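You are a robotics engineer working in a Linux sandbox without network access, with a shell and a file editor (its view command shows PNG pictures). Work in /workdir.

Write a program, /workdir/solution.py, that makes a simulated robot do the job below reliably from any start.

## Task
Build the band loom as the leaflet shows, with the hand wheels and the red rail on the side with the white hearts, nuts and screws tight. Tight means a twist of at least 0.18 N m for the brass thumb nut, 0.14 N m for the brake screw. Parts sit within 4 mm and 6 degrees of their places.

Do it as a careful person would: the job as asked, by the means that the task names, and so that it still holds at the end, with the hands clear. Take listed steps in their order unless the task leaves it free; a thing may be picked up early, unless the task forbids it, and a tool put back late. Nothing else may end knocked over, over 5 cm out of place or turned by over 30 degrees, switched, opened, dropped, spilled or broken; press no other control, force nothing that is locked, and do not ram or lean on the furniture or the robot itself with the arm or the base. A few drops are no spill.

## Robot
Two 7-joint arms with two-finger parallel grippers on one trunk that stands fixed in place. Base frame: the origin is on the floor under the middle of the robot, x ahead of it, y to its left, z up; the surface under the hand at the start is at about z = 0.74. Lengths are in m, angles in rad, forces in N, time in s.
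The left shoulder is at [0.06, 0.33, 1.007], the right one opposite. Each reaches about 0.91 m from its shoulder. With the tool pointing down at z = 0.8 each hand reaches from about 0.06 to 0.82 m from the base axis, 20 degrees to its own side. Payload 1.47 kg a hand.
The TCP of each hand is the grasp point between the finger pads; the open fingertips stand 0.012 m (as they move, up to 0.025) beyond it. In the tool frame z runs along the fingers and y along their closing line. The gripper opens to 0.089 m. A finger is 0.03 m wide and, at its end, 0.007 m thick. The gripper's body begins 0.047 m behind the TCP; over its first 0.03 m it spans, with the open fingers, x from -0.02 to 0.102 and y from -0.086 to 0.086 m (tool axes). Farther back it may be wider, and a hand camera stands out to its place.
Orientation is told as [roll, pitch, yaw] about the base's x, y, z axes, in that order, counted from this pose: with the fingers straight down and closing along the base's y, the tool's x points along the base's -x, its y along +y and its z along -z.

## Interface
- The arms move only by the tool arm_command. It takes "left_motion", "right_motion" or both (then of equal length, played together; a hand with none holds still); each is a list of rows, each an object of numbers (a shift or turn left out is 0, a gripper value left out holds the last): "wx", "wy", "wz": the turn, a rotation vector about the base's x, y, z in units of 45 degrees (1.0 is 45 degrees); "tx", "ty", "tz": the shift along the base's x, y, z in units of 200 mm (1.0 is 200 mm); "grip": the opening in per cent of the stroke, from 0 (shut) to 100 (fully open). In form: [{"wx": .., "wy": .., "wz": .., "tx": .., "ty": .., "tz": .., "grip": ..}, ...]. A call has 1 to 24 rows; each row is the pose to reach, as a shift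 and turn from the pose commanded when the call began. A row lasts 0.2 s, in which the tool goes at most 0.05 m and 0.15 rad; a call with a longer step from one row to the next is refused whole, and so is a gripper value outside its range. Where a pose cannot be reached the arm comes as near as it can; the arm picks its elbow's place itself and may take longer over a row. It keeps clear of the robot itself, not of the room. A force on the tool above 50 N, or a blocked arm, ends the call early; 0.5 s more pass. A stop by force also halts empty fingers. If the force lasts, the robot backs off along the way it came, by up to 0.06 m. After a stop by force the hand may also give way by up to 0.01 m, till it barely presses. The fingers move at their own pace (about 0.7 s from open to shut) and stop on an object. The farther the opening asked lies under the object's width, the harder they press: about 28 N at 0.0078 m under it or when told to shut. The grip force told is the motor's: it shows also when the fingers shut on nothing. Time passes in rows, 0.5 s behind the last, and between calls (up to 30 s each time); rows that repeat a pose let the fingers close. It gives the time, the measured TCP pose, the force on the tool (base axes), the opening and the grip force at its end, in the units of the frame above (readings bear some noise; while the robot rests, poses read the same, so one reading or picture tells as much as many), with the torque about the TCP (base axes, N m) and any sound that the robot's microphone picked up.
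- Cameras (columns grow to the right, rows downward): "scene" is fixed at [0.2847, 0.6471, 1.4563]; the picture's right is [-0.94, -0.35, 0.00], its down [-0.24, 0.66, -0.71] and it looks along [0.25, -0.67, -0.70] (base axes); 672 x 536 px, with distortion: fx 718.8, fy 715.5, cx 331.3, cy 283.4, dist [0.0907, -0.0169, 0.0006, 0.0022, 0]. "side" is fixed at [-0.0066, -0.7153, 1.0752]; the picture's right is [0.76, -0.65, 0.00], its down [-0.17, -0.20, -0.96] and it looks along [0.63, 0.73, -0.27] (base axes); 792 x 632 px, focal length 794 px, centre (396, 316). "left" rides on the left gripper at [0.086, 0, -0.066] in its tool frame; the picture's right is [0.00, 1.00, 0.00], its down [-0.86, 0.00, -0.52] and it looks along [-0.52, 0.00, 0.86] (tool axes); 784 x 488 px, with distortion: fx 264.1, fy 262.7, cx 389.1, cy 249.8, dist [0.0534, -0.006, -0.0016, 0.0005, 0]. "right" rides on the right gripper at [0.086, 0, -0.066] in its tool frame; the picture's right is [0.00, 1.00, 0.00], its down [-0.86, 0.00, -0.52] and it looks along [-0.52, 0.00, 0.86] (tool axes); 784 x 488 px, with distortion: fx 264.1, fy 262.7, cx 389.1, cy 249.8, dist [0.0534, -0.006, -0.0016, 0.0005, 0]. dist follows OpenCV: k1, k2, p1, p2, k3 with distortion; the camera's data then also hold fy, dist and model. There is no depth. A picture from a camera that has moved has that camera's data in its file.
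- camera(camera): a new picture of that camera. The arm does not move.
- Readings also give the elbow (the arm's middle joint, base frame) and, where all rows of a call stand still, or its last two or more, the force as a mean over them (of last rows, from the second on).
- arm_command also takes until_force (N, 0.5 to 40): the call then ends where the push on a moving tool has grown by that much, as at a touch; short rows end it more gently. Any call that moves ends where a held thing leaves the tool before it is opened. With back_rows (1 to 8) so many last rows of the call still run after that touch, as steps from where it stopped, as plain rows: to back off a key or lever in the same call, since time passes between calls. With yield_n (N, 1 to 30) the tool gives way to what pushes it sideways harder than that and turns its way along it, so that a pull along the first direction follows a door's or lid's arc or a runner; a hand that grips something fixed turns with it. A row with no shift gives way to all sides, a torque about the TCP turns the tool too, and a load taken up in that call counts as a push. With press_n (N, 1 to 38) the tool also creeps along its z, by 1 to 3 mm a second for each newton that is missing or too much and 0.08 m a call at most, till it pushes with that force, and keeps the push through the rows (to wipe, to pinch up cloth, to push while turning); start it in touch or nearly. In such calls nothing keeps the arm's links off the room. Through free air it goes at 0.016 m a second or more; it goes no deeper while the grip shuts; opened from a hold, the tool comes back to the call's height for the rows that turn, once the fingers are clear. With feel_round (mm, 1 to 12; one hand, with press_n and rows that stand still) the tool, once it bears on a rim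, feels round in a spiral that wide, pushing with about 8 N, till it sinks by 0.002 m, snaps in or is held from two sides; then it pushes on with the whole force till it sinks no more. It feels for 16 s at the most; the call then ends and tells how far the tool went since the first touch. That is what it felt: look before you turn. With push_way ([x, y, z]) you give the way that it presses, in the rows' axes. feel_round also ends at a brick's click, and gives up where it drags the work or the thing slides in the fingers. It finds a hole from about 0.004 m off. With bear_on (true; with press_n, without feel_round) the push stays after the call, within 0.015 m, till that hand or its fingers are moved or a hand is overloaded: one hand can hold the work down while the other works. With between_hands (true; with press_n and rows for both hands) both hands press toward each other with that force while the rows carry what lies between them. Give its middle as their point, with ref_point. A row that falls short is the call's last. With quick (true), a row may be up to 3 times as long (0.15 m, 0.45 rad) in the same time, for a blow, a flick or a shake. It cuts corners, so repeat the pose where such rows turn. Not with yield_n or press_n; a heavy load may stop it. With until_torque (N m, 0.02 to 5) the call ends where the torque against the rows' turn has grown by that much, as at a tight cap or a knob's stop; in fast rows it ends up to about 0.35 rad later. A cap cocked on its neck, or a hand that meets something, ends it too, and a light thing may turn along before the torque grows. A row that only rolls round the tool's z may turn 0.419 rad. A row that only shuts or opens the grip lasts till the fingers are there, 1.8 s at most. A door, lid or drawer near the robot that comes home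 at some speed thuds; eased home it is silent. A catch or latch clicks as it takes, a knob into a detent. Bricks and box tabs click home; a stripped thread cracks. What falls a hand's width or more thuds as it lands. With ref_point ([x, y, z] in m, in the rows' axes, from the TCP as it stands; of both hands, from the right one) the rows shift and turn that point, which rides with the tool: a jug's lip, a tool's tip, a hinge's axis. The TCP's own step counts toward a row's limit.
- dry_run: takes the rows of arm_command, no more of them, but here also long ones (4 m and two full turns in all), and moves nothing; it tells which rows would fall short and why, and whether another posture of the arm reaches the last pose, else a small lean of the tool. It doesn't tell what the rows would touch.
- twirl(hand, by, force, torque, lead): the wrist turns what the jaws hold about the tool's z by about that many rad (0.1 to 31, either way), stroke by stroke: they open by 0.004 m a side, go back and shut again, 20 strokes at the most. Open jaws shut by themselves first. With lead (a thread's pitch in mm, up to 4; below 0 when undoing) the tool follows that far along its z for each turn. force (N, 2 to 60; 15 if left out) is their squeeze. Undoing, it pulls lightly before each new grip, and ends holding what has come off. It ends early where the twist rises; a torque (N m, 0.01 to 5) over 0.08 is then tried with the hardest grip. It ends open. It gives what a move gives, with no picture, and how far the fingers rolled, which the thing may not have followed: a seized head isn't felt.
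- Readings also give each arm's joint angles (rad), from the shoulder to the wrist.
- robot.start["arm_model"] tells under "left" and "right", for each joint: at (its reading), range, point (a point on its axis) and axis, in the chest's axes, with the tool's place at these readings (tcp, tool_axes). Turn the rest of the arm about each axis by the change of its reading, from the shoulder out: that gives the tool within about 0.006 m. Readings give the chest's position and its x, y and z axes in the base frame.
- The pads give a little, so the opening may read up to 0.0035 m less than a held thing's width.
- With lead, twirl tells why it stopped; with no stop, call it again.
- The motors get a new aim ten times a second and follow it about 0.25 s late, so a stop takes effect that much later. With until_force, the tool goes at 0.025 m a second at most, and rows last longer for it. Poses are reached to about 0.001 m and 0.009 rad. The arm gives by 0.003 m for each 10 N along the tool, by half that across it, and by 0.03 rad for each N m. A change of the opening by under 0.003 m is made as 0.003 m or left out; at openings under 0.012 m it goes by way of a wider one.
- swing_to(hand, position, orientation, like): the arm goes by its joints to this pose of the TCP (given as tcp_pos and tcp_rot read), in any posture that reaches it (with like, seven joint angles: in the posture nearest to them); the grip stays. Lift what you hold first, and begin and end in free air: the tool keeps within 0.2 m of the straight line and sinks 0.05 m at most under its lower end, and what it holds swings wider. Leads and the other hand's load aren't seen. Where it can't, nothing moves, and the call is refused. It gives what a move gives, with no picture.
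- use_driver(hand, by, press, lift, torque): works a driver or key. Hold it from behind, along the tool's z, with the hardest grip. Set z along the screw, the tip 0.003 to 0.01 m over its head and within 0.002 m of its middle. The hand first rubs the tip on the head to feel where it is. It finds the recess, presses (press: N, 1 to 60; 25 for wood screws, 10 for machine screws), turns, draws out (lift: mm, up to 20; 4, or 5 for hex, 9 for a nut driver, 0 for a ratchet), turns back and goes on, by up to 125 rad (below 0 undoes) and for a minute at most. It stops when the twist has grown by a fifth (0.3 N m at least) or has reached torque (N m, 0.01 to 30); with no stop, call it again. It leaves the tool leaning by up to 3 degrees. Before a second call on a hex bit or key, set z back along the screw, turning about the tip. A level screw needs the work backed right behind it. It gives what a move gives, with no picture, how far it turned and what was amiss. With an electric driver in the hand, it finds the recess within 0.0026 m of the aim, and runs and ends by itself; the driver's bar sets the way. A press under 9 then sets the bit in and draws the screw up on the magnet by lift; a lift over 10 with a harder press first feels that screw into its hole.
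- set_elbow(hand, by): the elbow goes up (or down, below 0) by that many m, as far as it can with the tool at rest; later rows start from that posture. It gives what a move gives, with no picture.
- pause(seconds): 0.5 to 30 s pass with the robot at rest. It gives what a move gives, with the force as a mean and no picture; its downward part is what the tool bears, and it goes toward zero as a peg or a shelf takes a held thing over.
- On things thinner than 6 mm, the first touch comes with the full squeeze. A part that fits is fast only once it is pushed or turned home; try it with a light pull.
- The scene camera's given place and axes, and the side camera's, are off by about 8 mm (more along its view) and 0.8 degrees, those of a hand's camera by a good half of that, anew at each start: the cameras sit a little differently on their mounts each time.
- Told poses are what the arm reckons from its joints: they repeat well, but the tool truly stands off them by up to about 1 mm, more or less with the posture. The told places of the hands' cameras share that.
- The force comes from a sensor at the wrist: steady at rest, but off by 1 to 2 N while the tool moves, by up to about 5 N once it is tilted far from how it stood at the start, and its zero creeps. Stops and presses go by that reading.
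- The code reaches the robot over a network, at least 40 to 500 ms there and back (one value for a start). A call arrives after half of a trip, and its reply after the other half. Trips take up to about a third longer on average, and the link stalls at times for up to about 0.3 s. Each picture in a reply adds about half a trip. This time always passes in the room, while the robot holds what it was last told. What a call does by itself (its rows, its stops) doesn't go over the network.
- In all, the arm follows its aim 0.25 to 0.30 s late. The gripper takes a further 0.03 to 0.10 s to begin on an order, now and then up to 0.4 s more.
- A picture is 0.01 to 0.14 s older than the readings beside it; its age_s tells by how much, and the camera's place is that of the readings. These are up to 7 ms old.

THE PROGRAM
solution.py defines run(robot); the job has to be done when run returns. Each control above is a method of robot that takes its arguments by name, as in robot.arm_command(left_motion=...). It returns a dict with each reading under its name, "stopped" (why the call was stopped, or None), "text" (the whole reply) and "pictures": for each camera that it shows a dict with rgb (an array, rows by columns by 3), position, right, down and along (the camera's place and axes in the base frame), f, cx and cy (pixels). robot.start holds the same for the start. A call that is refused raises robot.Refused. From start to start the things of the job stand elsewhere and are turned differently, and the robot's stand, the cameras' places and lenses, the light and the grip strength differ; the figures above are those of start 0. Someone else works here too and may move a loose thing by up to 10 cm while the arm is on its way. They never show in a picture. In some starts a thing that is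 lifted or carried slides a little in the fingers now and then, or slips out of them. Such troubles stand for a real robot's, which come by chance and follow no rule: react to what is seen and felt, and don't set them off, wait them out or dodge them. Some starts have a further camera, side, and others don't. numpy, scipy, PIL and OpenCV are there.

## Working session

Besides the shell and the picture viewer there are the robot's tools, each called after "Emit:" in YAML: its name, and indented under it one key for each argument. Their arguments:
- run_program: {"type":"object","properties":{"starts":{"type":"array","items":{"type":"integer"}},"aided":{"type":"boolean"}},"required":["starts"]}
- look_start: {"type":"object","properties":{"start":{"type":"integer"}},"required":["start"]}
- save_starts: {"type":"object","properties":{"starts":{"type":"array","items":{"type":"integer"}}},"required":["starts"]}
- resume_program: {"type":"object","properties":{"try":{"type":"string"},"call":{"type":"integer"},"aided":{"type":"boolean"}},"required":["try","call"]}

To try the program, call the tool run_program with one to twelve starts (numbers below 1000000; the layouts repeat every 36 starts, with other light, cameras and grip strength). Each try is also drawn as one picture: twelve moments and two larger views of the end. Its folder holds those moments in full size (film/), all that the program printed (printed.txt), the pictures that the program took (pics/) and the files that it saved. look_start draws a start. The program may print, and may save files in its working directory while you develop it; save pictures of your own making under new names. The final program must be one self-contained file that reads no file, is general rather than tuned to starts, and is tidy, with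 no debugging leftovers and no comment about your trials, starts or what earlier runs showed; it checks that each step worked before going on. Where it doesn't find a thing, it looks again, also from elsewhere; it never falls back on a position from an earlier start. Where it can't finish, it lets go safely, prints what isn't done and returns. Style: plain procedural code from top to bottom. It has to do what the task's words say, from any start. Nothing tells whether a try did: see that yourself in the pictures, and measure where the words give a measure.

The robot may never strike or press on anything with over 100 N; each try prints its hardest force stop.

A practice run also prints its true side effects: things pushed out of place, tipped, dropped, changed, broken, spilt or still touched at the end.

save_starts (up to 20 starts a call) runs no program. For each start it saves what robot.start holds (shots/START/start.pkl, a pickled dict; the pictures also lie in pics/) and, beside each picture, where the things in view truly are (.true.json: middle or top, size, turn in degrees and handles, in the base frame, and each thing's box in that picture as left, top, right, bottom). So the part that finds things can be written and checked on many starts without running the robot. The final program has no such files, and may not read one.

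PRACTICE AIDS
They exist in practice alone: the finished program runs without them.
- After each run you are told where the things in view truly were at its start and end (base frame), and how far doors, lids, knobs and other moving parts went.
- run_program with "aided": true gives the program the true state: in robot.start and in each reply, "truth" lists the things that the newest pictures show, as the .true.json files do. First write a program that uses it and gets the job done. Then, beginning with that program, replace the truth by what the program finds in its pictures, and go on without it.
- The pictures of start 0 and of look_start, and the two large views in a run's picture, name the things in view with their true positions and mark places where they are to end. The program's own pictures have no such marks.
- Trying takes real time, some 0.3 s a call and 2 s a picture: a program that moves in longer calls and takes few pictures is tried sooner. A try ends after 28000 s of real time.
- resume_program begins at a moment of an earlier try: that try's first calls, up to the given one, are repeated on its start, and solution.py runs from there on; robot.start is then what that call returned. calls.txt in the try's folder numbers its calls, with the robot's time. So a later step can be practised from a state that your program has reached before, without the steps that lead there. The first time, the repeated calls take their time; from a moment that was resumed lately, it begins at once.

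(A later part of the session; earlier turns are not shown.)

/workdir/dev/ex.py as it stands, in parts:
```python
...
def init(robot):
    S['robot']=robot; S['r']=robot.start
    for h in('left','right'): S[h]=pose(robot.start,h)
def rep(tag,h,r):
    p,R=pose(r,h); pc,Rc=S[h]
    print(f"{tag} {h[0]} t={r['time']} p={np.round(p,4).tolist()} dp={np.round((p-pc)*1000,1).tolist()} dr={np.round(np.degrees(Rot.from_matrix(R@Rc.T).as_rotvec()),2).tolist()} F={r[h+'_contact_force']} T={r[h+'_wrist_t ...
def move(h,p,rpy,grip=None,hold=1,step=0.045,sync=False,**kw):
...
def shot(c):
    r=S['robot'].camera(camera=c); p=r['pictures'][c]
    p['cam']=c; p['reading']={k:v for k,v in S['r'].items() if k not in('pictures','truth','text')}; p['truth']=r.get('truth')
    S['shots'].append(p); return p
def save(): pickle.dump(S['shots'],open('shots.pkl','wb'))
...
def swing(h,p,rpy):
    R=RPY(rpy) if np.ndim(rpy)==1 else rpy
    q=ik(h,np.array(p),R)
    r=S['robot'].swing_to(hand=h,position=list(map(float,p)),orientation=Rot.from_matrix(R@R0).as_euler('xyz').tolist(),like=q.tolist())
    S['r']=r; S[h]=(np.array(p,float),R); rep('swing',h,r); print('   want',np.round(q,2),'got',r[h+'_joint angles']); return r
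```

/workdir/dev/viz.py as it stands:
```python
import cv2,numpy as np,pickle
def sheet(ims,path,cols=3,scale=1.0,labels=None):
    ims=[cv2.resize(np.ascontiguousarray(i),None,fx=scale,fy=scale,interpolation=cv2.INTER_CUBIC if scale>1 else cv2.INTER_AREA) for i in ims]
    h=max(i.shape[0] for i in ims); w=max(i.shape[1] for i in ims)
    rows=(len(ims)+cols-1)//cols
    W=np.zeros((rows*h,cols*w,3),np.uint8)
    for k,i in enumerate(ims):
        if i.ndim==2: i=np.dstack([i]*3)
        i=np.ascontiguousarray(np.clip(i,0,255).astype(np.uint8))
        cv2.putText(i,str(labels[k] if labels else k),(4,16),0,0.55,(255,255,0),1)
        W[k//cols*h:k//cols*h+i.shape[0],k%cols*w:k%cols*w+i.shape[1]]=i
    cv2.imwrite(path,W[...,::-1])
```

View /workdir/pics/a.png

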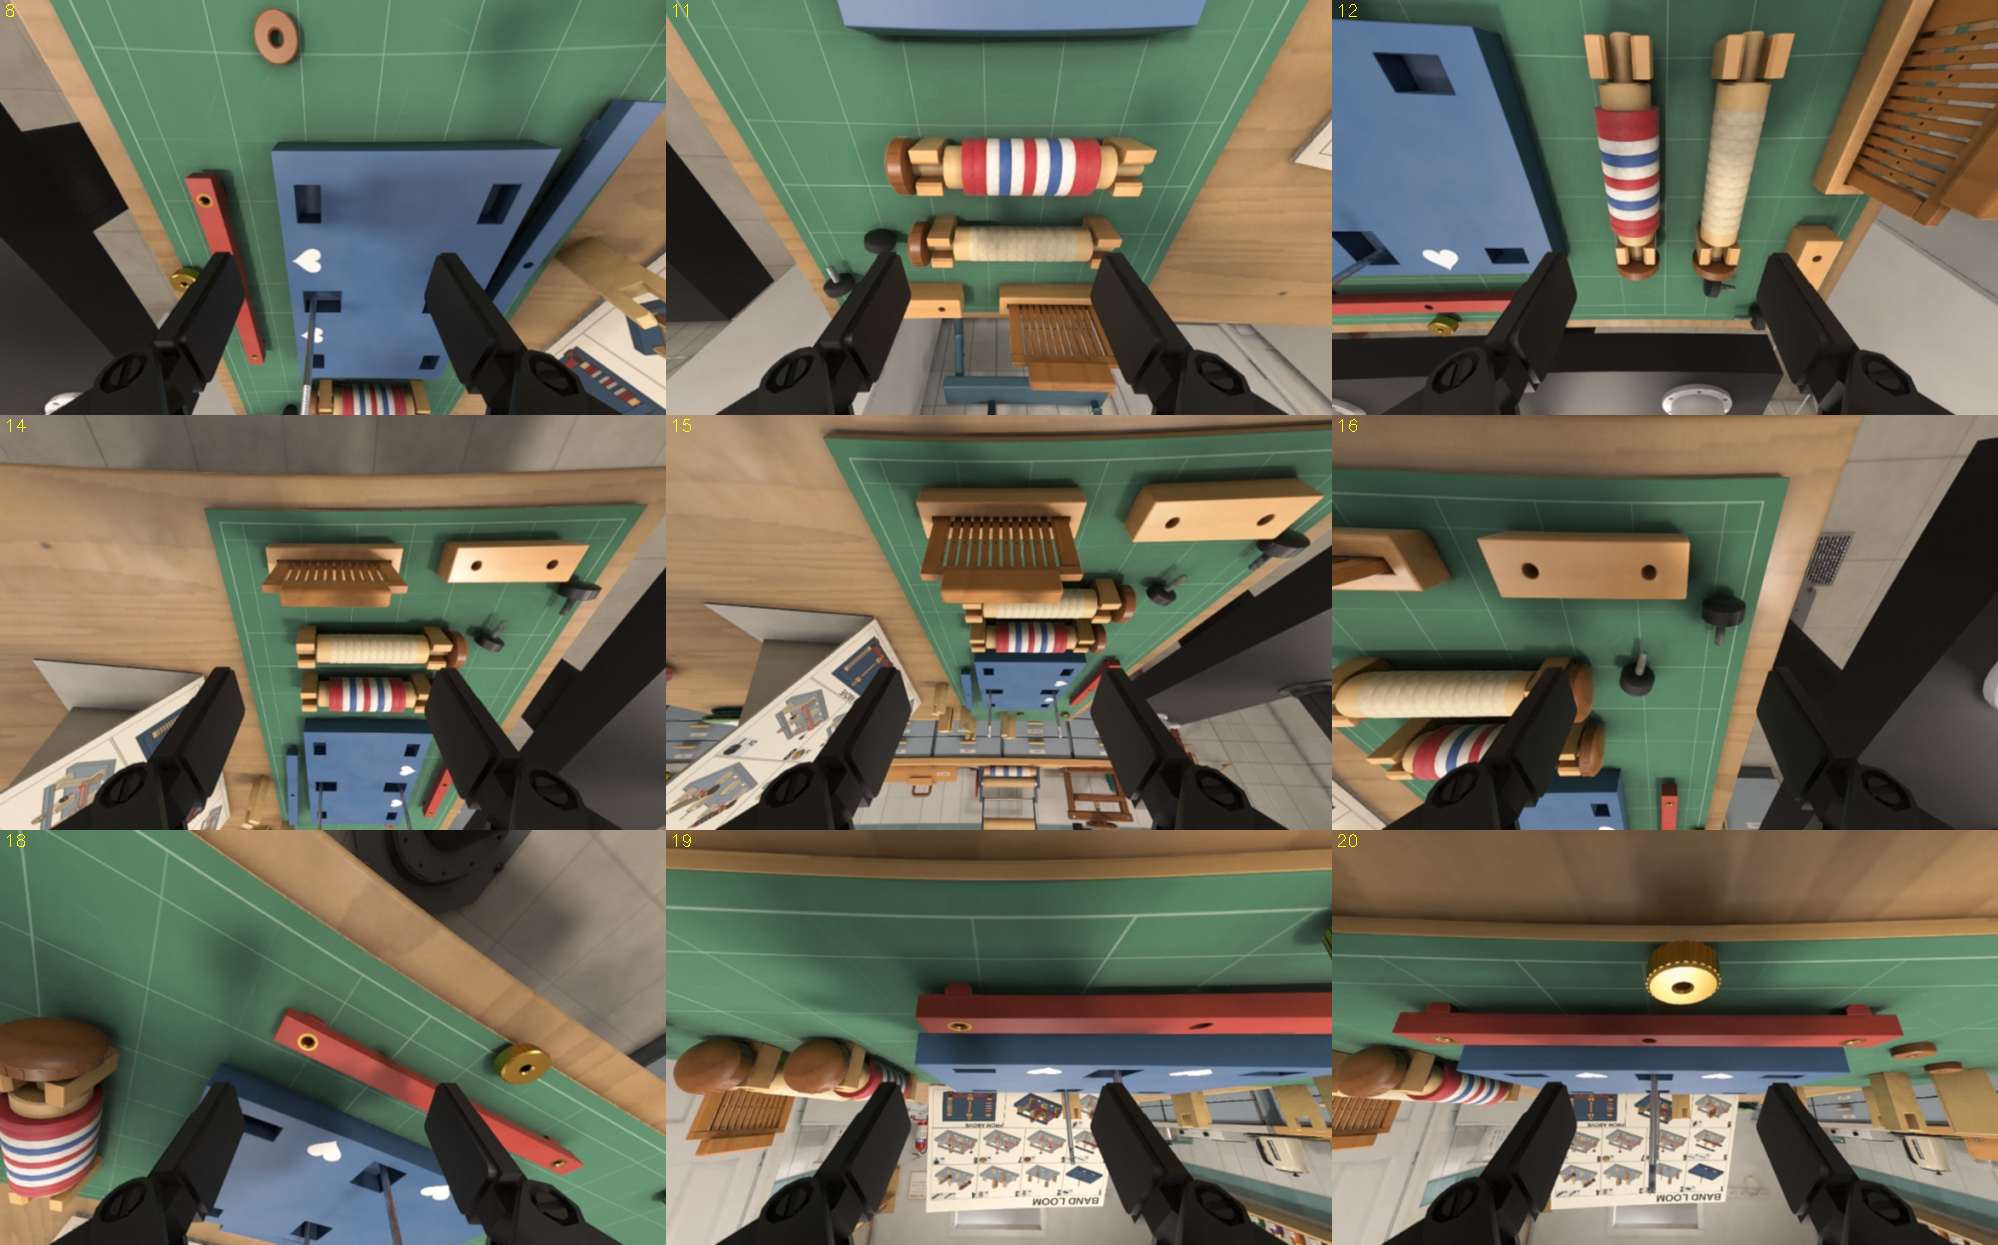

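```bash
cd /workdir && cat > dev/meas.py <<'E'
import numpy as np,cv2,pickle
from scipy.spatial.transform import Rotation as Rot
from scipy.optimize import least_squares
from viz import sheet
def cam(p,he=None):
    R=np.array([p['right'],p['down'],p['along']]); u,_,vt=np.linalg.svd(R); R=u@vt; c=np.array(p['position'])
    if he is not None:
        c=c+R.T@he[3:]; R=Rot.from_rotvec(he[:3]).as_matrix()@R
    return R,c
def proj(p,P,he=None):
    R,c=cam(p,he); Q=(P-c)@R.T
    x,y=Q[...,0]/Q[...,2],Q[...,1]/Q[...,2]; k=p.get('dist',np.zeros(5)); r2=x*x+y*y; g=1+k[0]*r2+k[1]*r2*r2
    return np.stack([p['f']*(x*g+2*k[2]*x*y+k[3]*(r2+2*x*x))+p['cx'],p.get('fy',p['f'])*(y*g+k[2]*(r2+2*y*y)+2*k[3]*x*y)+p['cy']],-1)
def rect(p,O,U,V,w,h,he=None):
    u,v=np.meshgrid(np.arange(w),np.arange(h))
    uv=proj(p,np.array(O)+u[...,None]*np.array(U)+v[...,None]*np.array(V),he).astype(np.float32)
    return cv2.remap(p['rgb'],uv[...,0],uv[...,1],cv2.INTER_CUBIC)
def seg(a,b,n=8,m=0.15):
    a,b=np.array(a,float),np.array(b,float); t=np.linspace(m,1-m,n)[:,None]
    return np.c_[a+(b-a)*t,np.tile((b-a)/np.linalg.norm(b-a),(n,1))]
def rectangle(cx,cy,w,h,z,n=8):
    c=[(cx-w/2,cy-h/2,z),(cx+w/2,cy-h/2,z),(cx+w/2,cy+h/2,z),(cx-w/2,cy+h/2,z)]
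    return np.vstack([seg(c[i],c[(i+1)%4],n) for i in range(4)])
def circle(c,r,n=16,u=(1,0,0),v=(0,1,0)):
    t=np.arange(n)[:,None]*2*np.pi/n; u,v=np.array(u),np.array(v)
    return np.c_[np.array(c)+r*(np.cos(t)*u+np.sin(t)*v),-np.sin(t)*u+np.cos(t)*v]
def find(p,E,he,rad):
    if 'f32' not in p: p['f32']=cv2.GaussianBlur(p['rgb'].astype(np.float32),(0,0),0.6)
    uv=proj(p,E[:,:3],he); t=proj(p,E[:,:3]+E[:,3:]*1e-3,he)-uv; t/=np.linalg.norm(t,axis=1)[:,None]; n=np.c_[-t[:,1],t[:,0]]
    s=np.arange(-rad-1,rad+1.01,0.25); pr=0
    for k in(-1,0,1):
        g=(uv[:,None]+n[:,None]*s[None,:,None]+t[:,None]*k).astype(np.float32)
        pr=pr+cv2.remap(p['f32'],g[...,0],g[...,1],cv2.INTER_CUBIC)/3
    d=np.linalg.norm(pr[:,4:]-pr[:,:-4],axis=2); s=s[2:-2]
    i=np.clip(np.argmax(d*np.exp(-0.5*(s/rad/1.2)**2),1),1,len(s)-2); k=np.arange(len(E))
    for _ in range(4): i=np.clip(i+np.where(d[k,i+1]>d[k,i],1,np.where(d[k,i-1]>d[k,i],-1,0)),1,len(s)-2)
    a,b,c=d[k,i-1],d[k,i],d[k,i+1]; off=s[i]+0.25*np.clip(0.5*(a-c)/np.minimum(a-2*b+c,-1e-6),-1,1)
    R,cc=cam(p,he); z=(E[:,:3]-cc)@R[2]
    H,W=p['rgb'].shape[:2]
    ok=(b>5)&(np.abs(off)<rad)&(uv[:,0]>8)&(uv[:,0]<W-8)&(uv[:,1]>8)&(uv[:,1]<H-8)&(z>0.35*np.linalg.norm(E[:,:3]-cc,axis=1))
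    return uv+n*off[:,None],n,ok
def fit(views,model,x0,hefun,rads=(8,5,3,2,1.5),prior=None,vis=None):
    x=np.array(x0,float)
    for rad in rads:
        E=model(x); M=[find(p,E,hefun(x),rad) for p in views]
        if vis: M=[(a,n,ok&vis(p,E,hefun(x))) for p,(a,n,ok) in zip(views,M)]
        def res(y):
            E=model(y); r=[(((proj(p,E[:,:3],hefun(y))-a)*n).sum(1))[ok] for p,(a,n,ok) in zip(views,M)]
            return np.concatenate(r+([prior(y)] if prior else []))
        o=least_squares(res,x,loss='cauchy',f_scale=max(0.4,rad/5),x_scale=1e-3,max_nfev=15); x=o.x
    print('n',len(o.fun),'med',np.median(np.abs(o.fun)).round(3))
    return x
def draw(p,E,he,sc=3,pad=25,crop=True):
    uv=proj(p,E[:,:3],he); H,W=p['rgb'].shape[:2]
    lo=np.clip(uv.min(0)-pad,0,[W-10,H-10]).astype(int); hi=np.clip(uv.max(0)+pad,lo+10,[W,H]).astype(int)
    im=p['rgb'][lo[1]:hi[1],lo[0]:hi[0]]
    if sc is None: sc=500/max(im.shape[:2])
    im=cv2.resize(im,None,fx=sc,fy=sc,interpolation=cv2.INTER_CUBIC)
    for q in (uv-lo+0.5)*sc-0.5:
        if np.abs(q).max()<5000: cv2.circle(im,(int(round(q[0])),int(round(q[1]))),1,(255,0,255),-1)
    return im
def nofinger(p,E,he):
    uv=proj(p,E[:,:3],he)
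    if 'fm' not in p:
        g=cv2.GaussianBlur(p['rgb'],(0,0),1).astype(int); m=((g.max(2)<70)&(g.max(2)-g.min(2)<14)).astype(np.uint8); m[:270]=0
        m=cv2.morphologyEx(m,cv2.MORPH_OPEN,np.ones((9,9))); p['fm']=cv2.dilate(m,np.ones((13,13)))
    i=np.clip(np.nan_to_num(uv),0,[783,487]).astype(int); return p['fm'][i[:,1],i[:,0]]==0
E
cat > dev/m1.py <<'E'
from meas import *
S=pickle.load(open('../runs/005_start0/shots.pkl','rb'))
ims=[rect(S[i],[0.38,-0.19,0.772],[0,0.0005,0],[0.0005,0,0],680,480) for i in (0,1,4,7)]
sheet(ims,'../pics/a.png',2)
E
cd dev && python3 m1.py
```

```text
(no output)
```

View /workdir/pics/a.png

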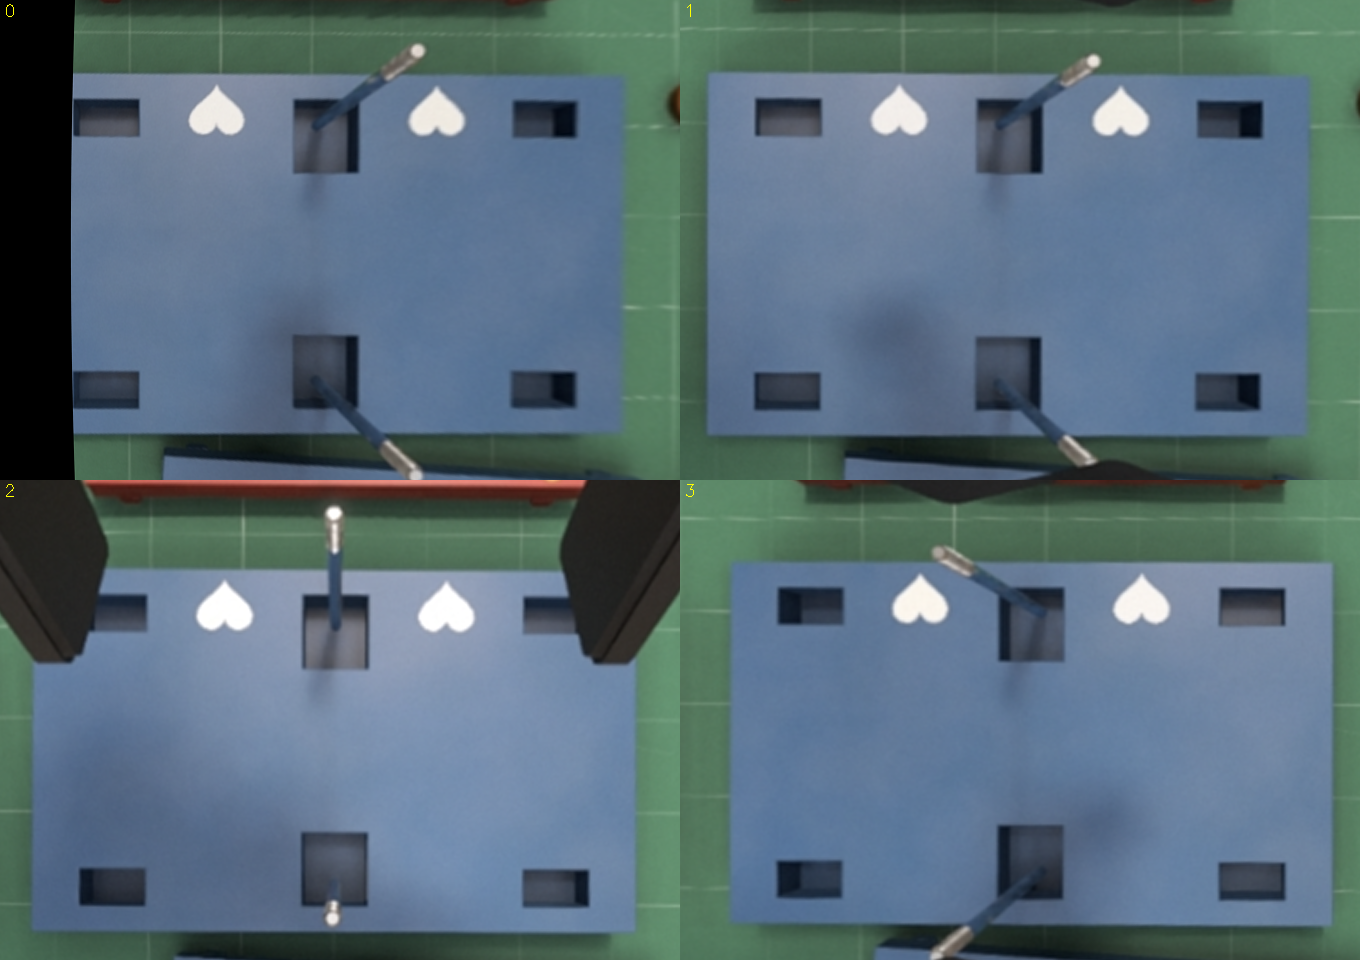

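```bash
cd /workdir/dev && cat > m2.py <<'E'
from meas import *
np.set_printoptions(precision=2,suppress=True,linewidth=150)
S=pickle.load(open('../runs/005_start0/shots.pkl','rb'))[:13]+pickle.load(open('../runs/004_start0/shots.pkl','rb'))[:5]
def model(x):
    bx,by,bz,yaw,W,L,sx,sy,sw,sl,gx,gw,gl=x[6:19]
    E=[rectangle(0,0,W,L,0,20)]+[rectangle(a*sx,b*sy,sw,sl,0,5) for a in(-1,1) for b in(-1,1)]+[rectangle(a*gx,0,gw,gl,0,5) for a in(-1,1)]
    E=np.vstack(E); R=Rot.from_rotvec([0,0,yaw]).as_matrix()
    return np.c_[E[:,:3]@R.T+[bx,by,bz],E[:,3:]@R.T]
x0=[0]*6+[0.51,-0.022,0.772,0,0.18,0.3,0.068,0.11,0.019,0.033,0.059,0.037,0.033]
fixed=lambda y:(y[10:]-x0[10:])*1e5
x=fit(S,model,x0,lambda x:x[:6],rads=(12,9,6,4,3),prior=fixed,vis=nofinger)
print(x*1000)
x=fit(S,model,x,lambda x:x[:6],rads=(3,2,2),vis=nofinger)
print(x*1000)
np.save('he0r.npy',x[:6])
for p in S:
    y=fit([p],lambda y:model(np.r_[x[:6],y,x[10:]]),x[6:10],lambda y:x[:6],rads=(2,2),vis=nofinger); print((y-x[6:10])*1000)
E
python3 m2.py | paste - - 
```

```text
n 2858 med 0.272	[  5.98   3.45   3.08  -1.15   3.6    4.46 509.51 -20.34 770.46  -0.45 180.   299.23  67.9  110.    18.67  33.    59.    37.    33.  ]
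n 2851 med 0.251	[  6.16   3.9    3.26  -1.03   3.67   4.39 509.47 -20.34 770.7   -0.46 179.58 299.17  67.82 109.87  18.65  32.69  58.89  36.85  33.04]
n 167 med 0.118	[-0.29  0.03 -0.21 -0.34]
n 195 med 0.097	[-0.16 -0.1  -0.52 -0.4 ]
n 179 med 0.106	[-0.12 -0.08 -0.29 -0.71]
n 199 med 0.081	[-0.06  0.16 -0.55 -0.18]
n 171 med 0.105	[ 0.15 -0.34 -0.51 -0.58]
n 173 med 0.175	[ 0.04  0.02 -0.43  0.42]
n 169 med 0.138	[-0.33  0.08 -0.19 -0.98]
n 194 med 0.1	[-0.02  0.39  0.04  0.63]
n 148 med 0.155	[-0.12  0.01  0.12 -0.2 ]
n 194 med 0.136	[-0.52  0.22  0.21 -0.08]
n 30 med 0.046	[ 1.06  0.26 -0.96 -1.49]
n 20 med 0.095	[ -0.43   2.61 -21.46  -1.2 ]
n 90 med 0.152	[ 0.35 -0.44  0.27 -2.9 ]
n 199 med 0.109	[ 0.07 -0.32  0.72 -0.06]
n 158 med 0.107	[ 0.36 -0.1   1.19  1.27]
n 191 med 0.104	[ 0.18 -0.08  0.44  0.95]
n 191 med 0.115	[ 0.23 -0.1   1.29  1.37]
n 184 med 0.091	[ 0.35 -0.1   1.08  1.63]
```

```bash
cd /workdir/dev && cat >> meas.py <<'E'
def grid(p,O,U,V,w,h,he,res=0.0002):
    """rectify onto a plane; O is the centre, w,h in mm; ticks each 10 mm"""
    U,V=np.array(U,float),np.array(V,float); W,H=int(w*1e-3/res),int(h*1e-3/res)
    im=rect(p,np.array(O)-U*W/2*res-V*H/2*res,U*res,V*res,W,H,he); ov=im.copy()
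    for k in range(-30,31):
        a=int(round(W/2+k*0.01/res)); b=int(round(H/2+k*0.01/res)); c=(255,255,0) if k else (255,0,255)
        cv2.line(ov,(a,0),(a,H),c,1); cv2.line(ov,(0,b),(W,b),c,1)
    return cv2.addWeighted(im,0.7,ov,0.3,0)
E
cat > m3.py <<'E'
from meas import *
S=pickle.load(open('../runs/005_start0/shots.pkl','rb')); he=np.load('he0r.npy')
ims=[grid(S[20],[0.442,-0.02,0.82],[0,-1,0],[0,0,-1],120,130,he),
grid(S[15],[0.56,-0.411,0.796],[1,0,0],[0,0,-1],120,130,he),
grid(S[19],[0.356,-0.11,0.757],[0,-1,0],[0,0,-1],120,130,he),
grid(S[11],[0.45,-0.245,0.770],[1,0,0],[0,-1,0],120,130,he),
grid(S[12],[0.56,-0.245,0.770],[1,0,0],[0,-1,0],120,130,he),
grid(S[16],[0.40,-0.40,0.778],[1,0,0],[0,-1,0],120,130,he)]
sheet(ims,'../pics/a.png',3)
E
python3 m3.py
```

```text
(no output)
```

View /workdir/pics/a.png

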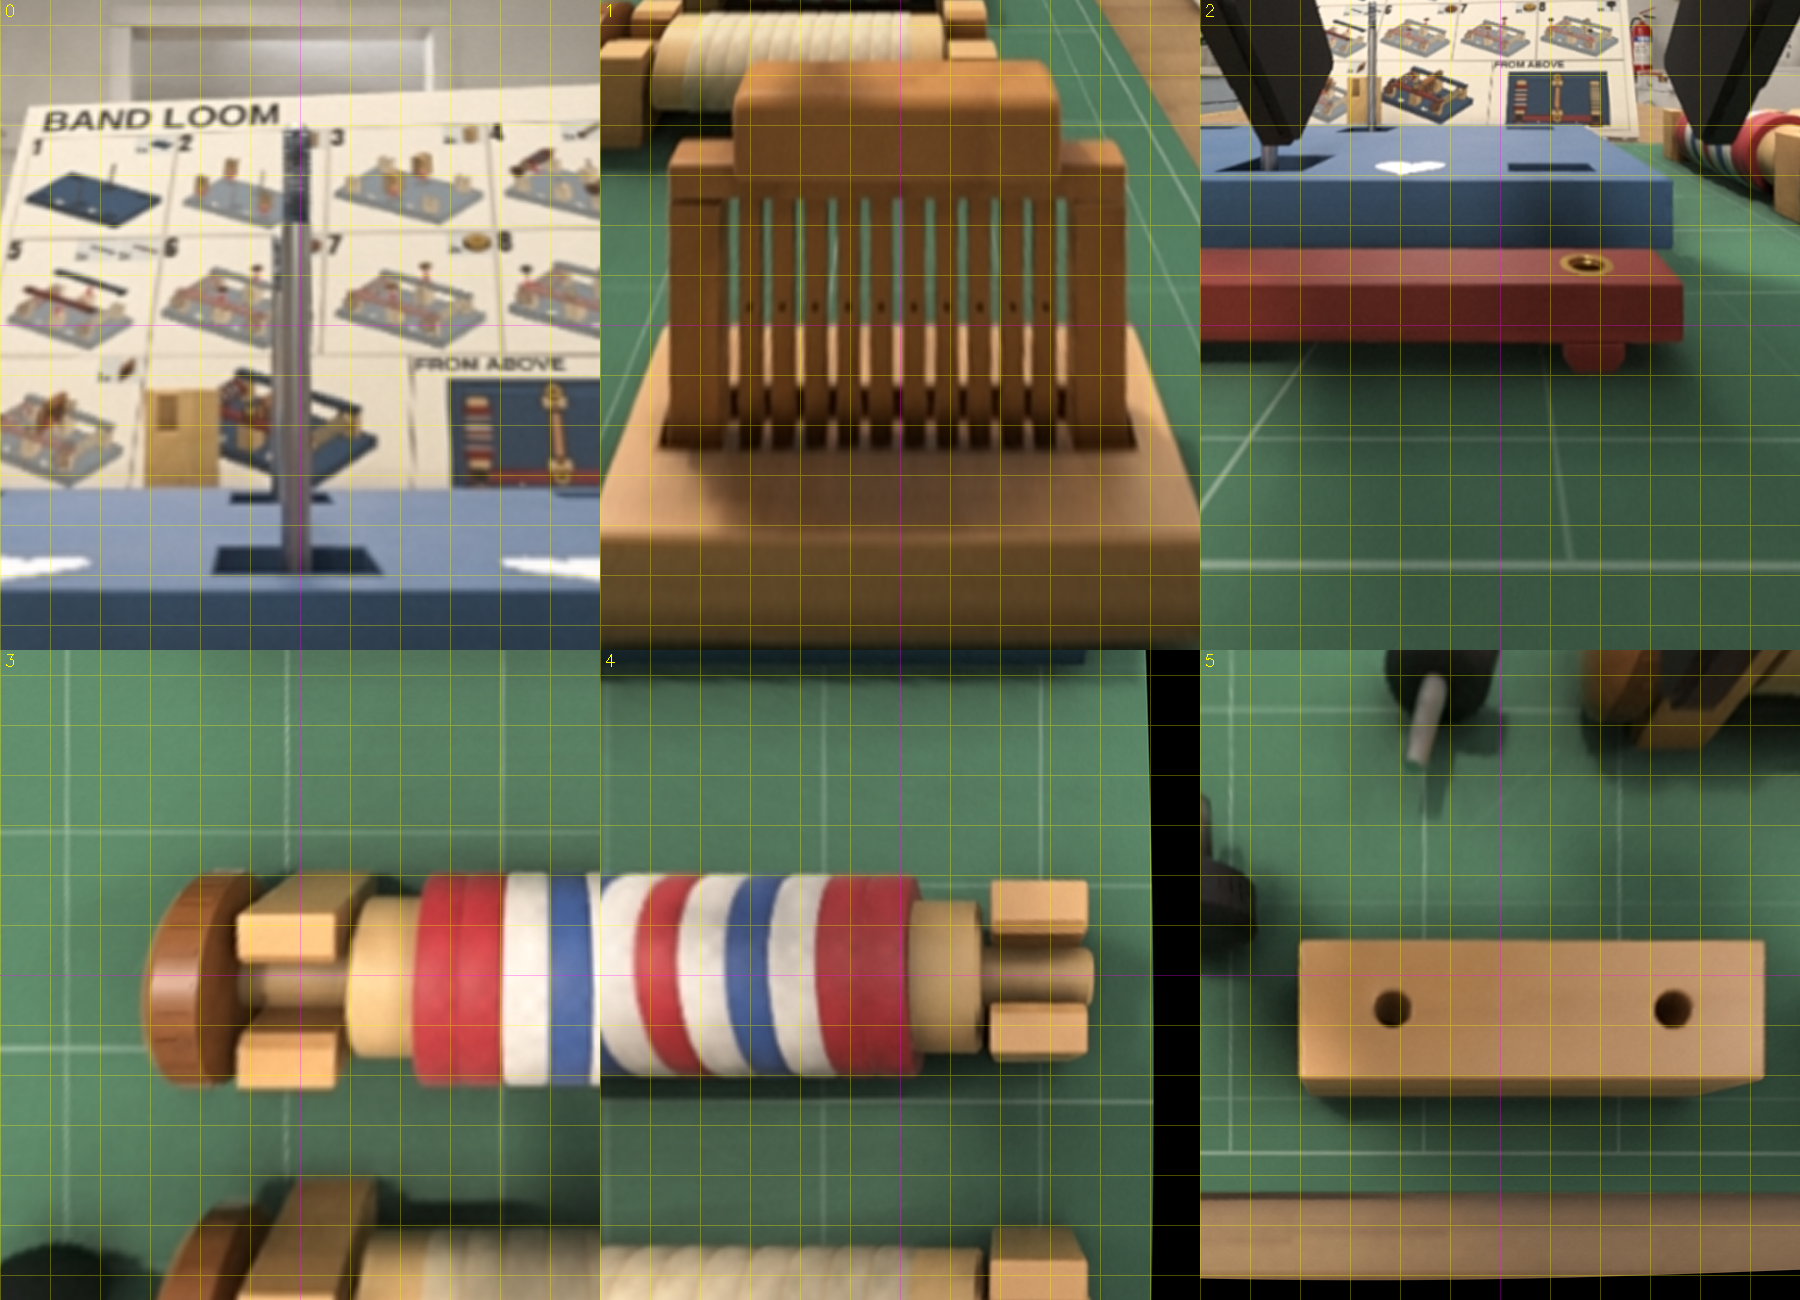

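```bash
cd /workdir && sed -i 's/^def rep(tag,h,r):/def log(*a):\n    with open("log.txt","a") as f: print(*a,file=f)\ndef rep(tag,h,r):/; s/^    print(f"{tag}/    log(f"{tag}/; s/; print(.   want/; log('"'"'   want/' dev/ex.py && cat > solution.py <<'E'
import sys; sys.path.insert(0,'/workdir/dev')
from ex import *
def go(h,p,rpy,c=None,**k):
    r=move(h,p,rpy,hold=2,**k); shot(c or h)
def run(robot):
    init(robot)
    move('right',[0.3,-0.45,1.05],[0,0,0])
    h='left'
    swing(h,[0.5,0.1,1.0],[0,0,90])
    go(h,[0.5,0.03,0.95],[0,0,90])
    go(h,[0.5,-0.01,0.95],[0,25,90])
    go(h,[0.5,0.03,0.95],[0,25,180])
    go(h,[0.5,0.03,0.95],[0,0,230])
    go(h,[0.5,0.07,0.95],[0,25,270])
    go(h,[0.6,0.3,0.95],[0,0,270])
    go(h,[0.70,0.30,0.82],[0,0,270])
    go(h,[0.70,0.30,0.80],[0,-25,270])
    go(h,[0.70,0.42,0.80],[0,-25,270])
    go(h,[0.68,0.42,0.80],[0,0,270])
    go(h,[0.6,0.35,0.90],[0,0,270])
    go(h,[0.53,0.33,0.85],[0,0,270])
    go(h,[0.53,0.33,0.85],[0,0,180])
    go(h,[0.53,0.33,0.85],[0,0,90])
    go(h,[0.53,0.33,0.85],[0,-20,90])
    go(h,[0.53,0.33,0.85],[0,-20,130])
    go(h,[0.45,0.1,1.0],[0,0,90])
    swing('right',[0.45,-0.1,1.05],[0,-55,90])
    shot('right'); shot('side'); shot('scene')
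    for y in (135,180): 
        go(h,[0.45,0.1,1.0],[0,0,y],'right'); shot('side')
    go(h,[0.45,0.1,1.0],[0,0,180],'right',grip=0.03); shot('side')
    go(h,[0.45,0.1,1.0],[0,0,270],'right',grip=0.03); shot('side')
    go(h,[0.45,0.1,1.0],[0,0,270],'right',grip=0.089); shot('side')
    save()
E
```

```text
(no output)
```

Emit:
run_program:
  starts: [9]

```text
start 9: the program ran to its end; ended at 66 s after 55 calls; force stops 0; side effects: none; picture: runs/006_start9/film.png
truly, at the start (base frame, m): notched post middle [0.719, 0.211, 0.756], turned -7.0 degrees; notched post middle [0.509, 0.342, 0.782], turned 82.0 degrees; notched post middle [0.733, 0.438, 0.749], turned 95.0 degrees; notched post middle [0.633, 0.245, 0.782], turned -163.0 degrees; grooved post middle [0.491, 0.407, 0.782], turned -85.0 degrees; wooden washer middle [0.443, 0.282, 0.752], turned -90.0 degrees; grooved post middle [0.71, 0.306, 0.758], turned 78.0 degrees; wooden washer middle [0.575, 0.392, 0.752], turned 16.0 degrees; warp beam middle [0.512, -0.195, 0.77], turned -90.0 degrees; cloth beam middle [0.512, -0.265, 0.77], turned -90.0 degrees; brake rail middle [0.365, 0.03, 0.757], turned -90.0 degrees; plain rail middle [0.642, 0.03, 0.757], turned -90.0 degrees; rigid heddle middle [0.56, -0.355, 0.796], turned -90.0 degrees; brass thumb nut middle [0.423, 0.386, 0.755], turned 133.0 degrees; brass thumb nut middle [0.325, 0.11, 0.755], turned -7.0 degrees; brake screw middle [0.469, -0.338, 0.761], turned 34.0 degrees
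truly, at the end (base frame, m): notched post middle [0.719, 0.211, 0.756], turned -7.0 degrees; notched post middle [0.509, 0.342, 0.782], turned 82.0 degrees; notched post middle [0.733, 0.438, 0.749], turned 95.0 degrees; notched post middle [0.633, 0.245, 0.782], turned -163.0 degrees; grooved post middle [0.491, 0.407, 0.782], turned -85.0 degrees; wooden washer middle [0.443, 0.282, 0.752], turned -90.0 degrees; grooved post middle [0.71, 0.306, 0.758], turned 78.0 degrees; wooden washer middle [0.575, 0.392, 0.752], turned 16.0 degrees; warp beam middle [0.512, -0.195, 0.77], turned -90.0 degrees; cloth beam middle [0.512, -0.265, 0.77], turned -90.0 degrees; brake rail middle [0.365, 0.03, 0.757], turned -90.0 degrees; plain rail middle [0.642, 0.03, 0.757], turned -90.0 degrees; rigid heddle middle [0.56, -0.355, 0.796], turned -90.0 degrees; brass thumb nut middle [0.423, 0.386, 0.755], turned 133.0 degrees; brass thumb nut middle [0.325, 0.11, 0.755], turned -7.0 degrees; brake screw middle [0.469, -0.338, 0.761], turned 34.0 degrees
```

```bash
cd /workdir/dev && cat > m4.py <<'E'
from meas import *
S=pickle.load(open('../runs/006_start9/shots.pkl','rb'))
k=[6,7,8,9,11,13,14,15]
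sheet([S[i]['rgb'][:340,120:660] for i in k],'../pics/a.png',3,1.2,k)
k=[16,17,22,23,24,25,26,27,28]
sheet([S[i]['rgb'][:488] for i in k],'../pics/b.png',3,0.7,k)
E
python3 m4.py
```

```text
(no output)
```

View /workdir/pics/a.png

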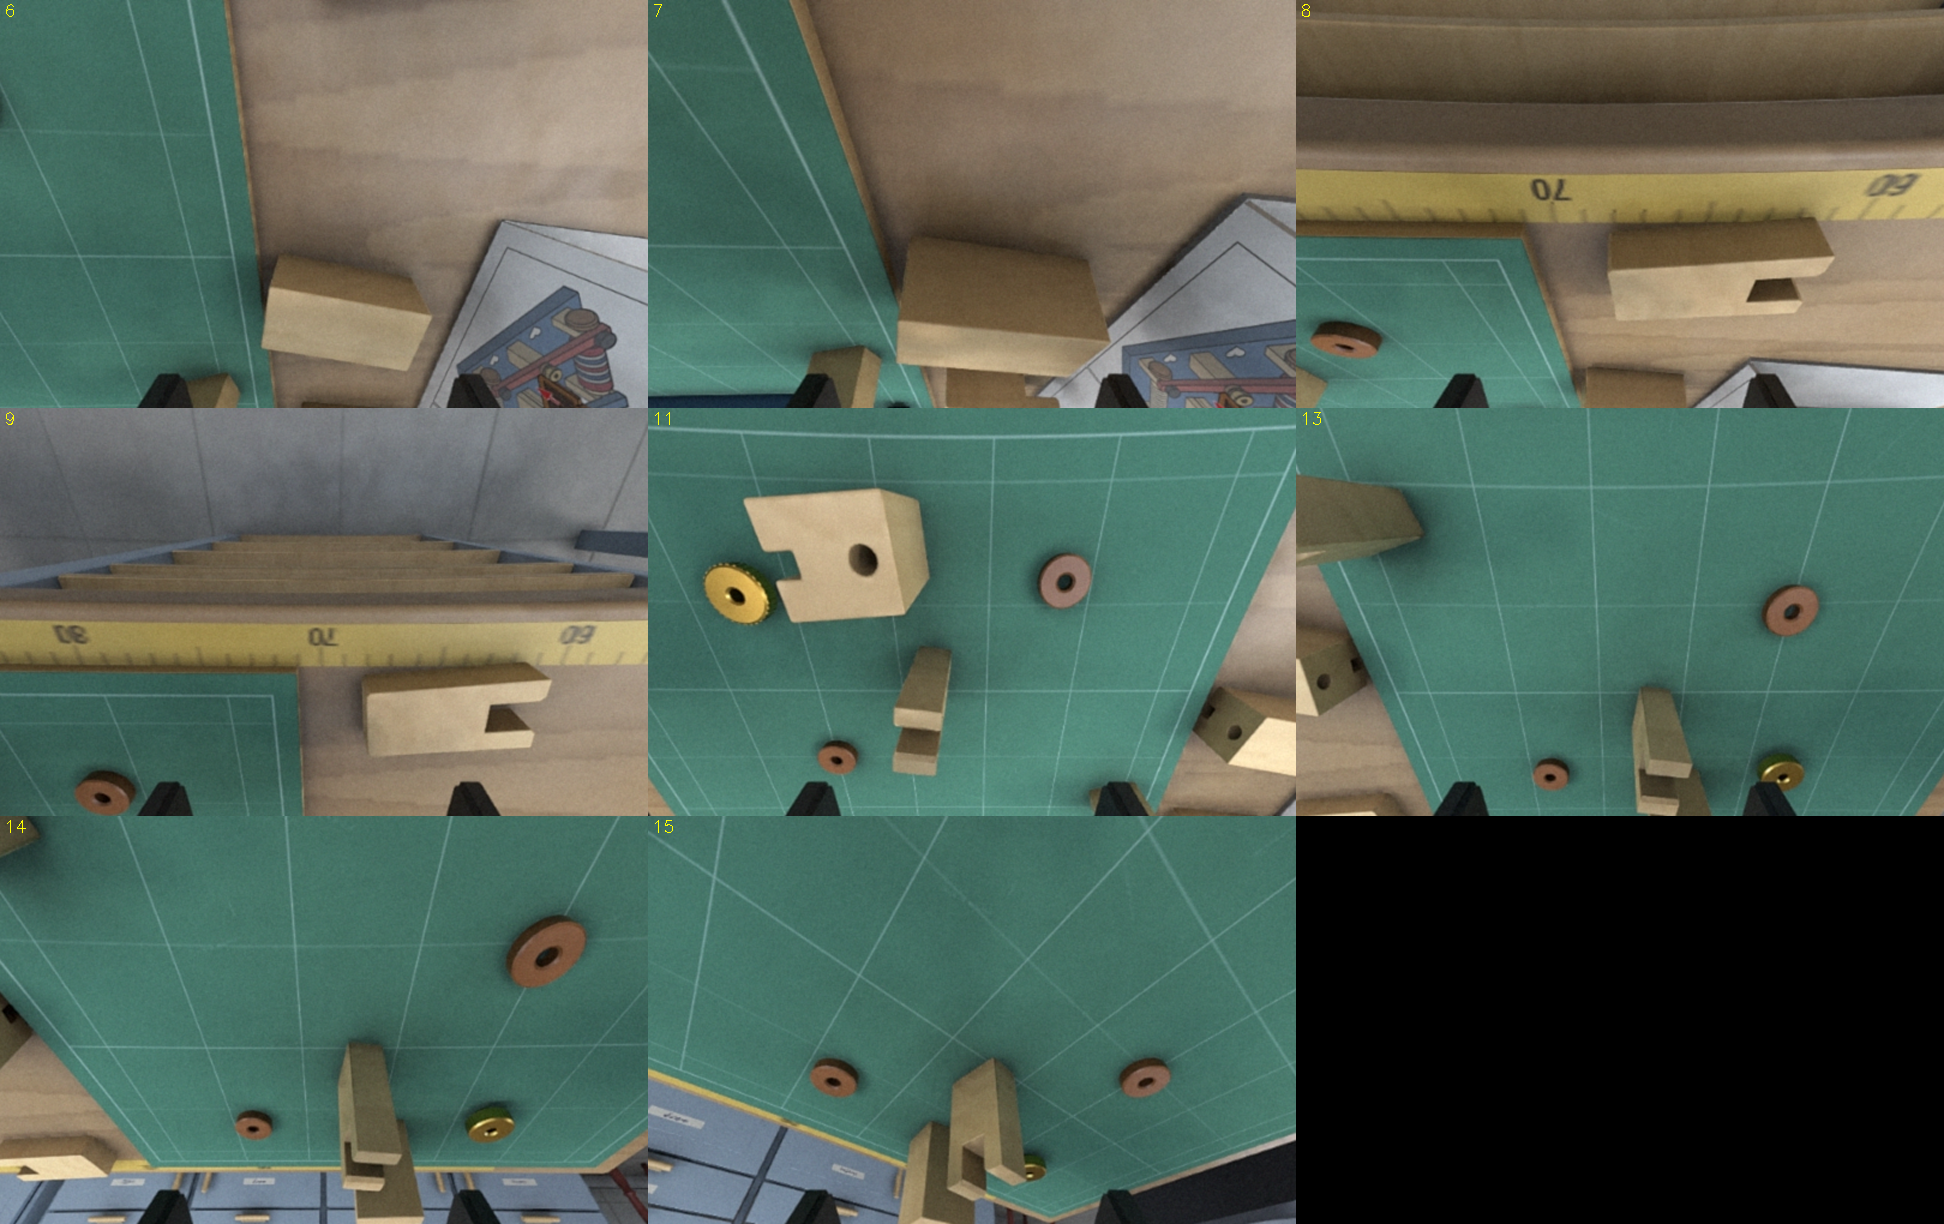

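View /workdir/pics/b.png

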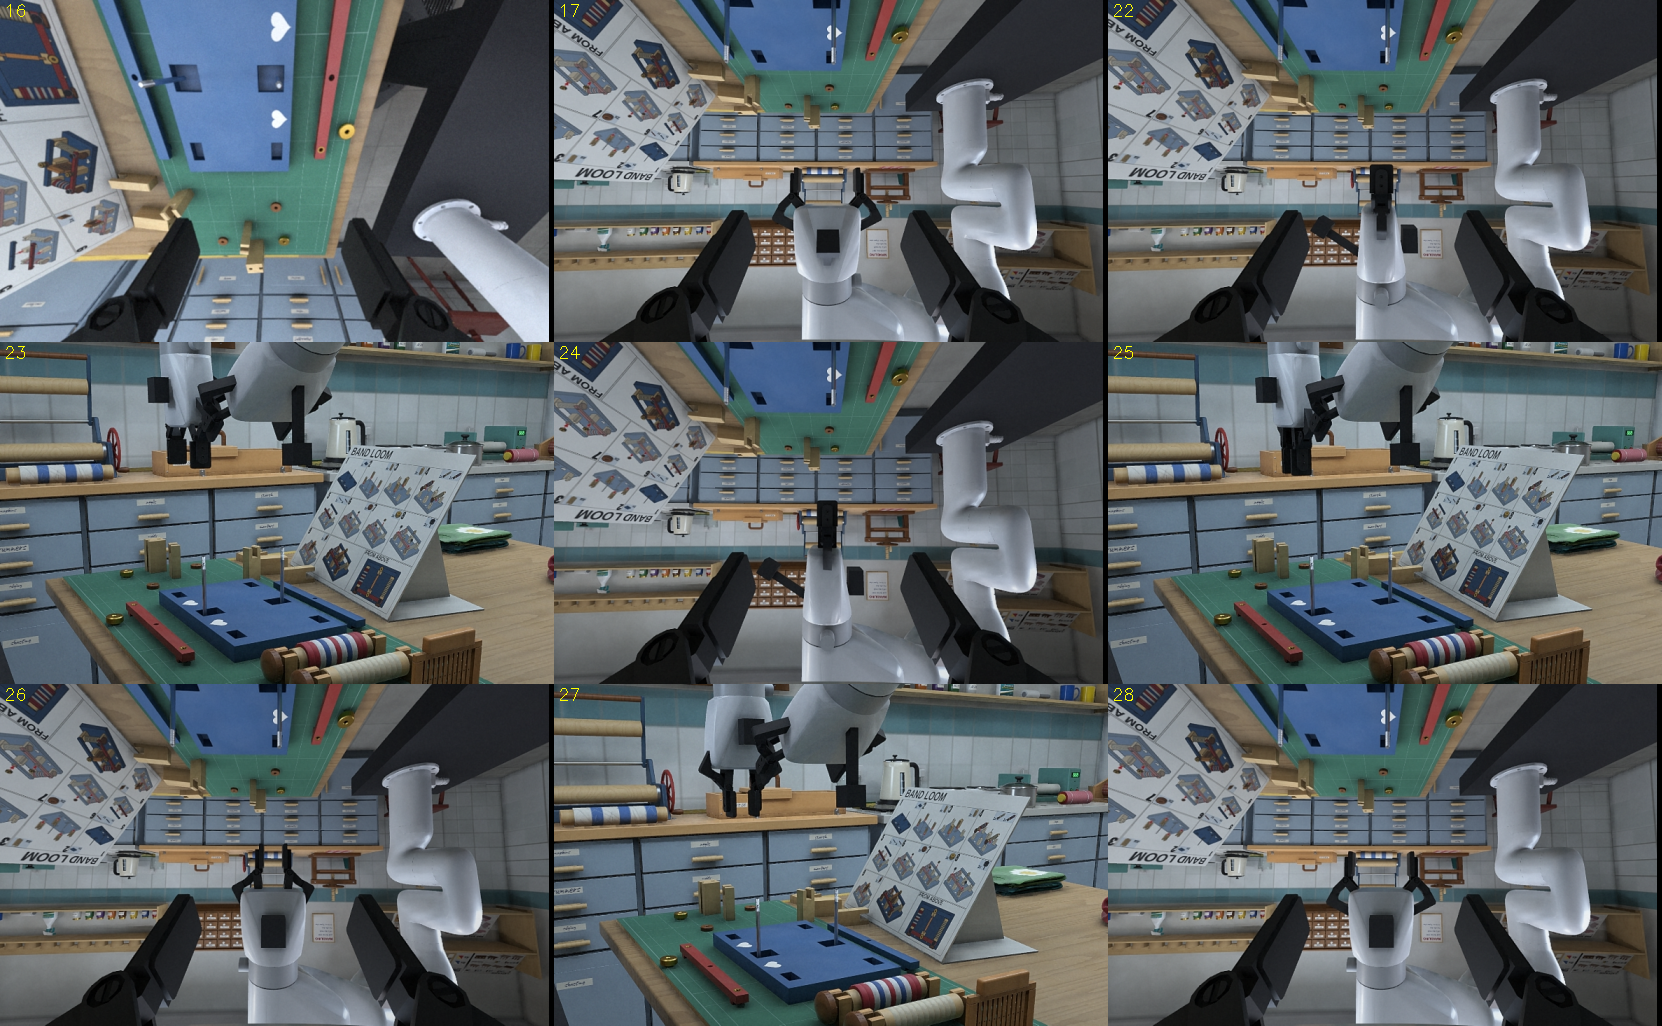

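```bash
cd /workdir/dev && cat >> meas.py <<'E'
def basemodel(bx,by,bz,yaw):
    E=[rectangle(0,0,.18,.3,0,20)]+[rectangle(a*.068,b*.11,.0188,.0328,0,5) for a in(-1,1) for b in(-1,1)]+[rectangle(a*.059,0,.037,.033,0,5) for a in(-1,1)]
    E=np.vstack(E); R=Rot.from_rotvec([0,0,yaw]).as_matrix()
    return np.c_[E[:,:3]@R.T+[bx,by,bz],E[:,3:]@R.T]
E
cat > m5.py <<'E'
from meas import *
np.set_printoptions(precision=2,suppress=True,linewidth=150)
S=pickle.load(open('../runs/006_start9/shots.pkl','rb'))
x=fit(S[:6]+[S[16]],lambda x:basemodel(*x[6:]),[0]*6+[0.51,0.03,0.770,0],lambda x:x[:6],rads=(12,9,6,4,3,2),vis=nofinger); print(x*1000)
he=x[:6]; np.save('he9l.npy',he)
y=fit([S[17]],lambda x:basemodel(0.51,0.03,0.77,0),[0]*6,lambda x:x[:6],rads=(9,6,4,3,2),prior=lambda y:y*100); print(y*1000)
ims=[grid(S[22],[0.45,0.1,1.11],[1,0,0],[0,0,-1],300,300,y,0.0005),grid(S[17],[0.45,0.1,1.11],[1,0,0],[0,0,-1],300,300,y,0.0005),grid(S[26],[0.45,0.1,1.11],[1,0,0],[0,0,-1],300,300,y,0.0005),
 grid(S[11],[0.491,0.407,0.816],[0.996,0.087,0],[0.087,-.996,0],60,60,he,0.0001),
 grid(S[9],[0.733,0.438,0.758],[0.996,0.087,0],[0.087,-.996,0],75,60,he,0.000125),
 grid(S[11],[0.575,0.392,0.756],[1,0,0],[0,-1,0],60,60,he,0.0001)]
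sheet(ims,'../pics/a.png',3)
E
python3 m5.py
```

```text
n 1215 med 0.159
[ -3.93   1.97  -1.5    1.7   -1.71  -1.99 510.75  29.54 771.64   1.47]
n 92 med 0.105
[-3.78  0.78 -2.42 -0.94  2.62  1.01]
```

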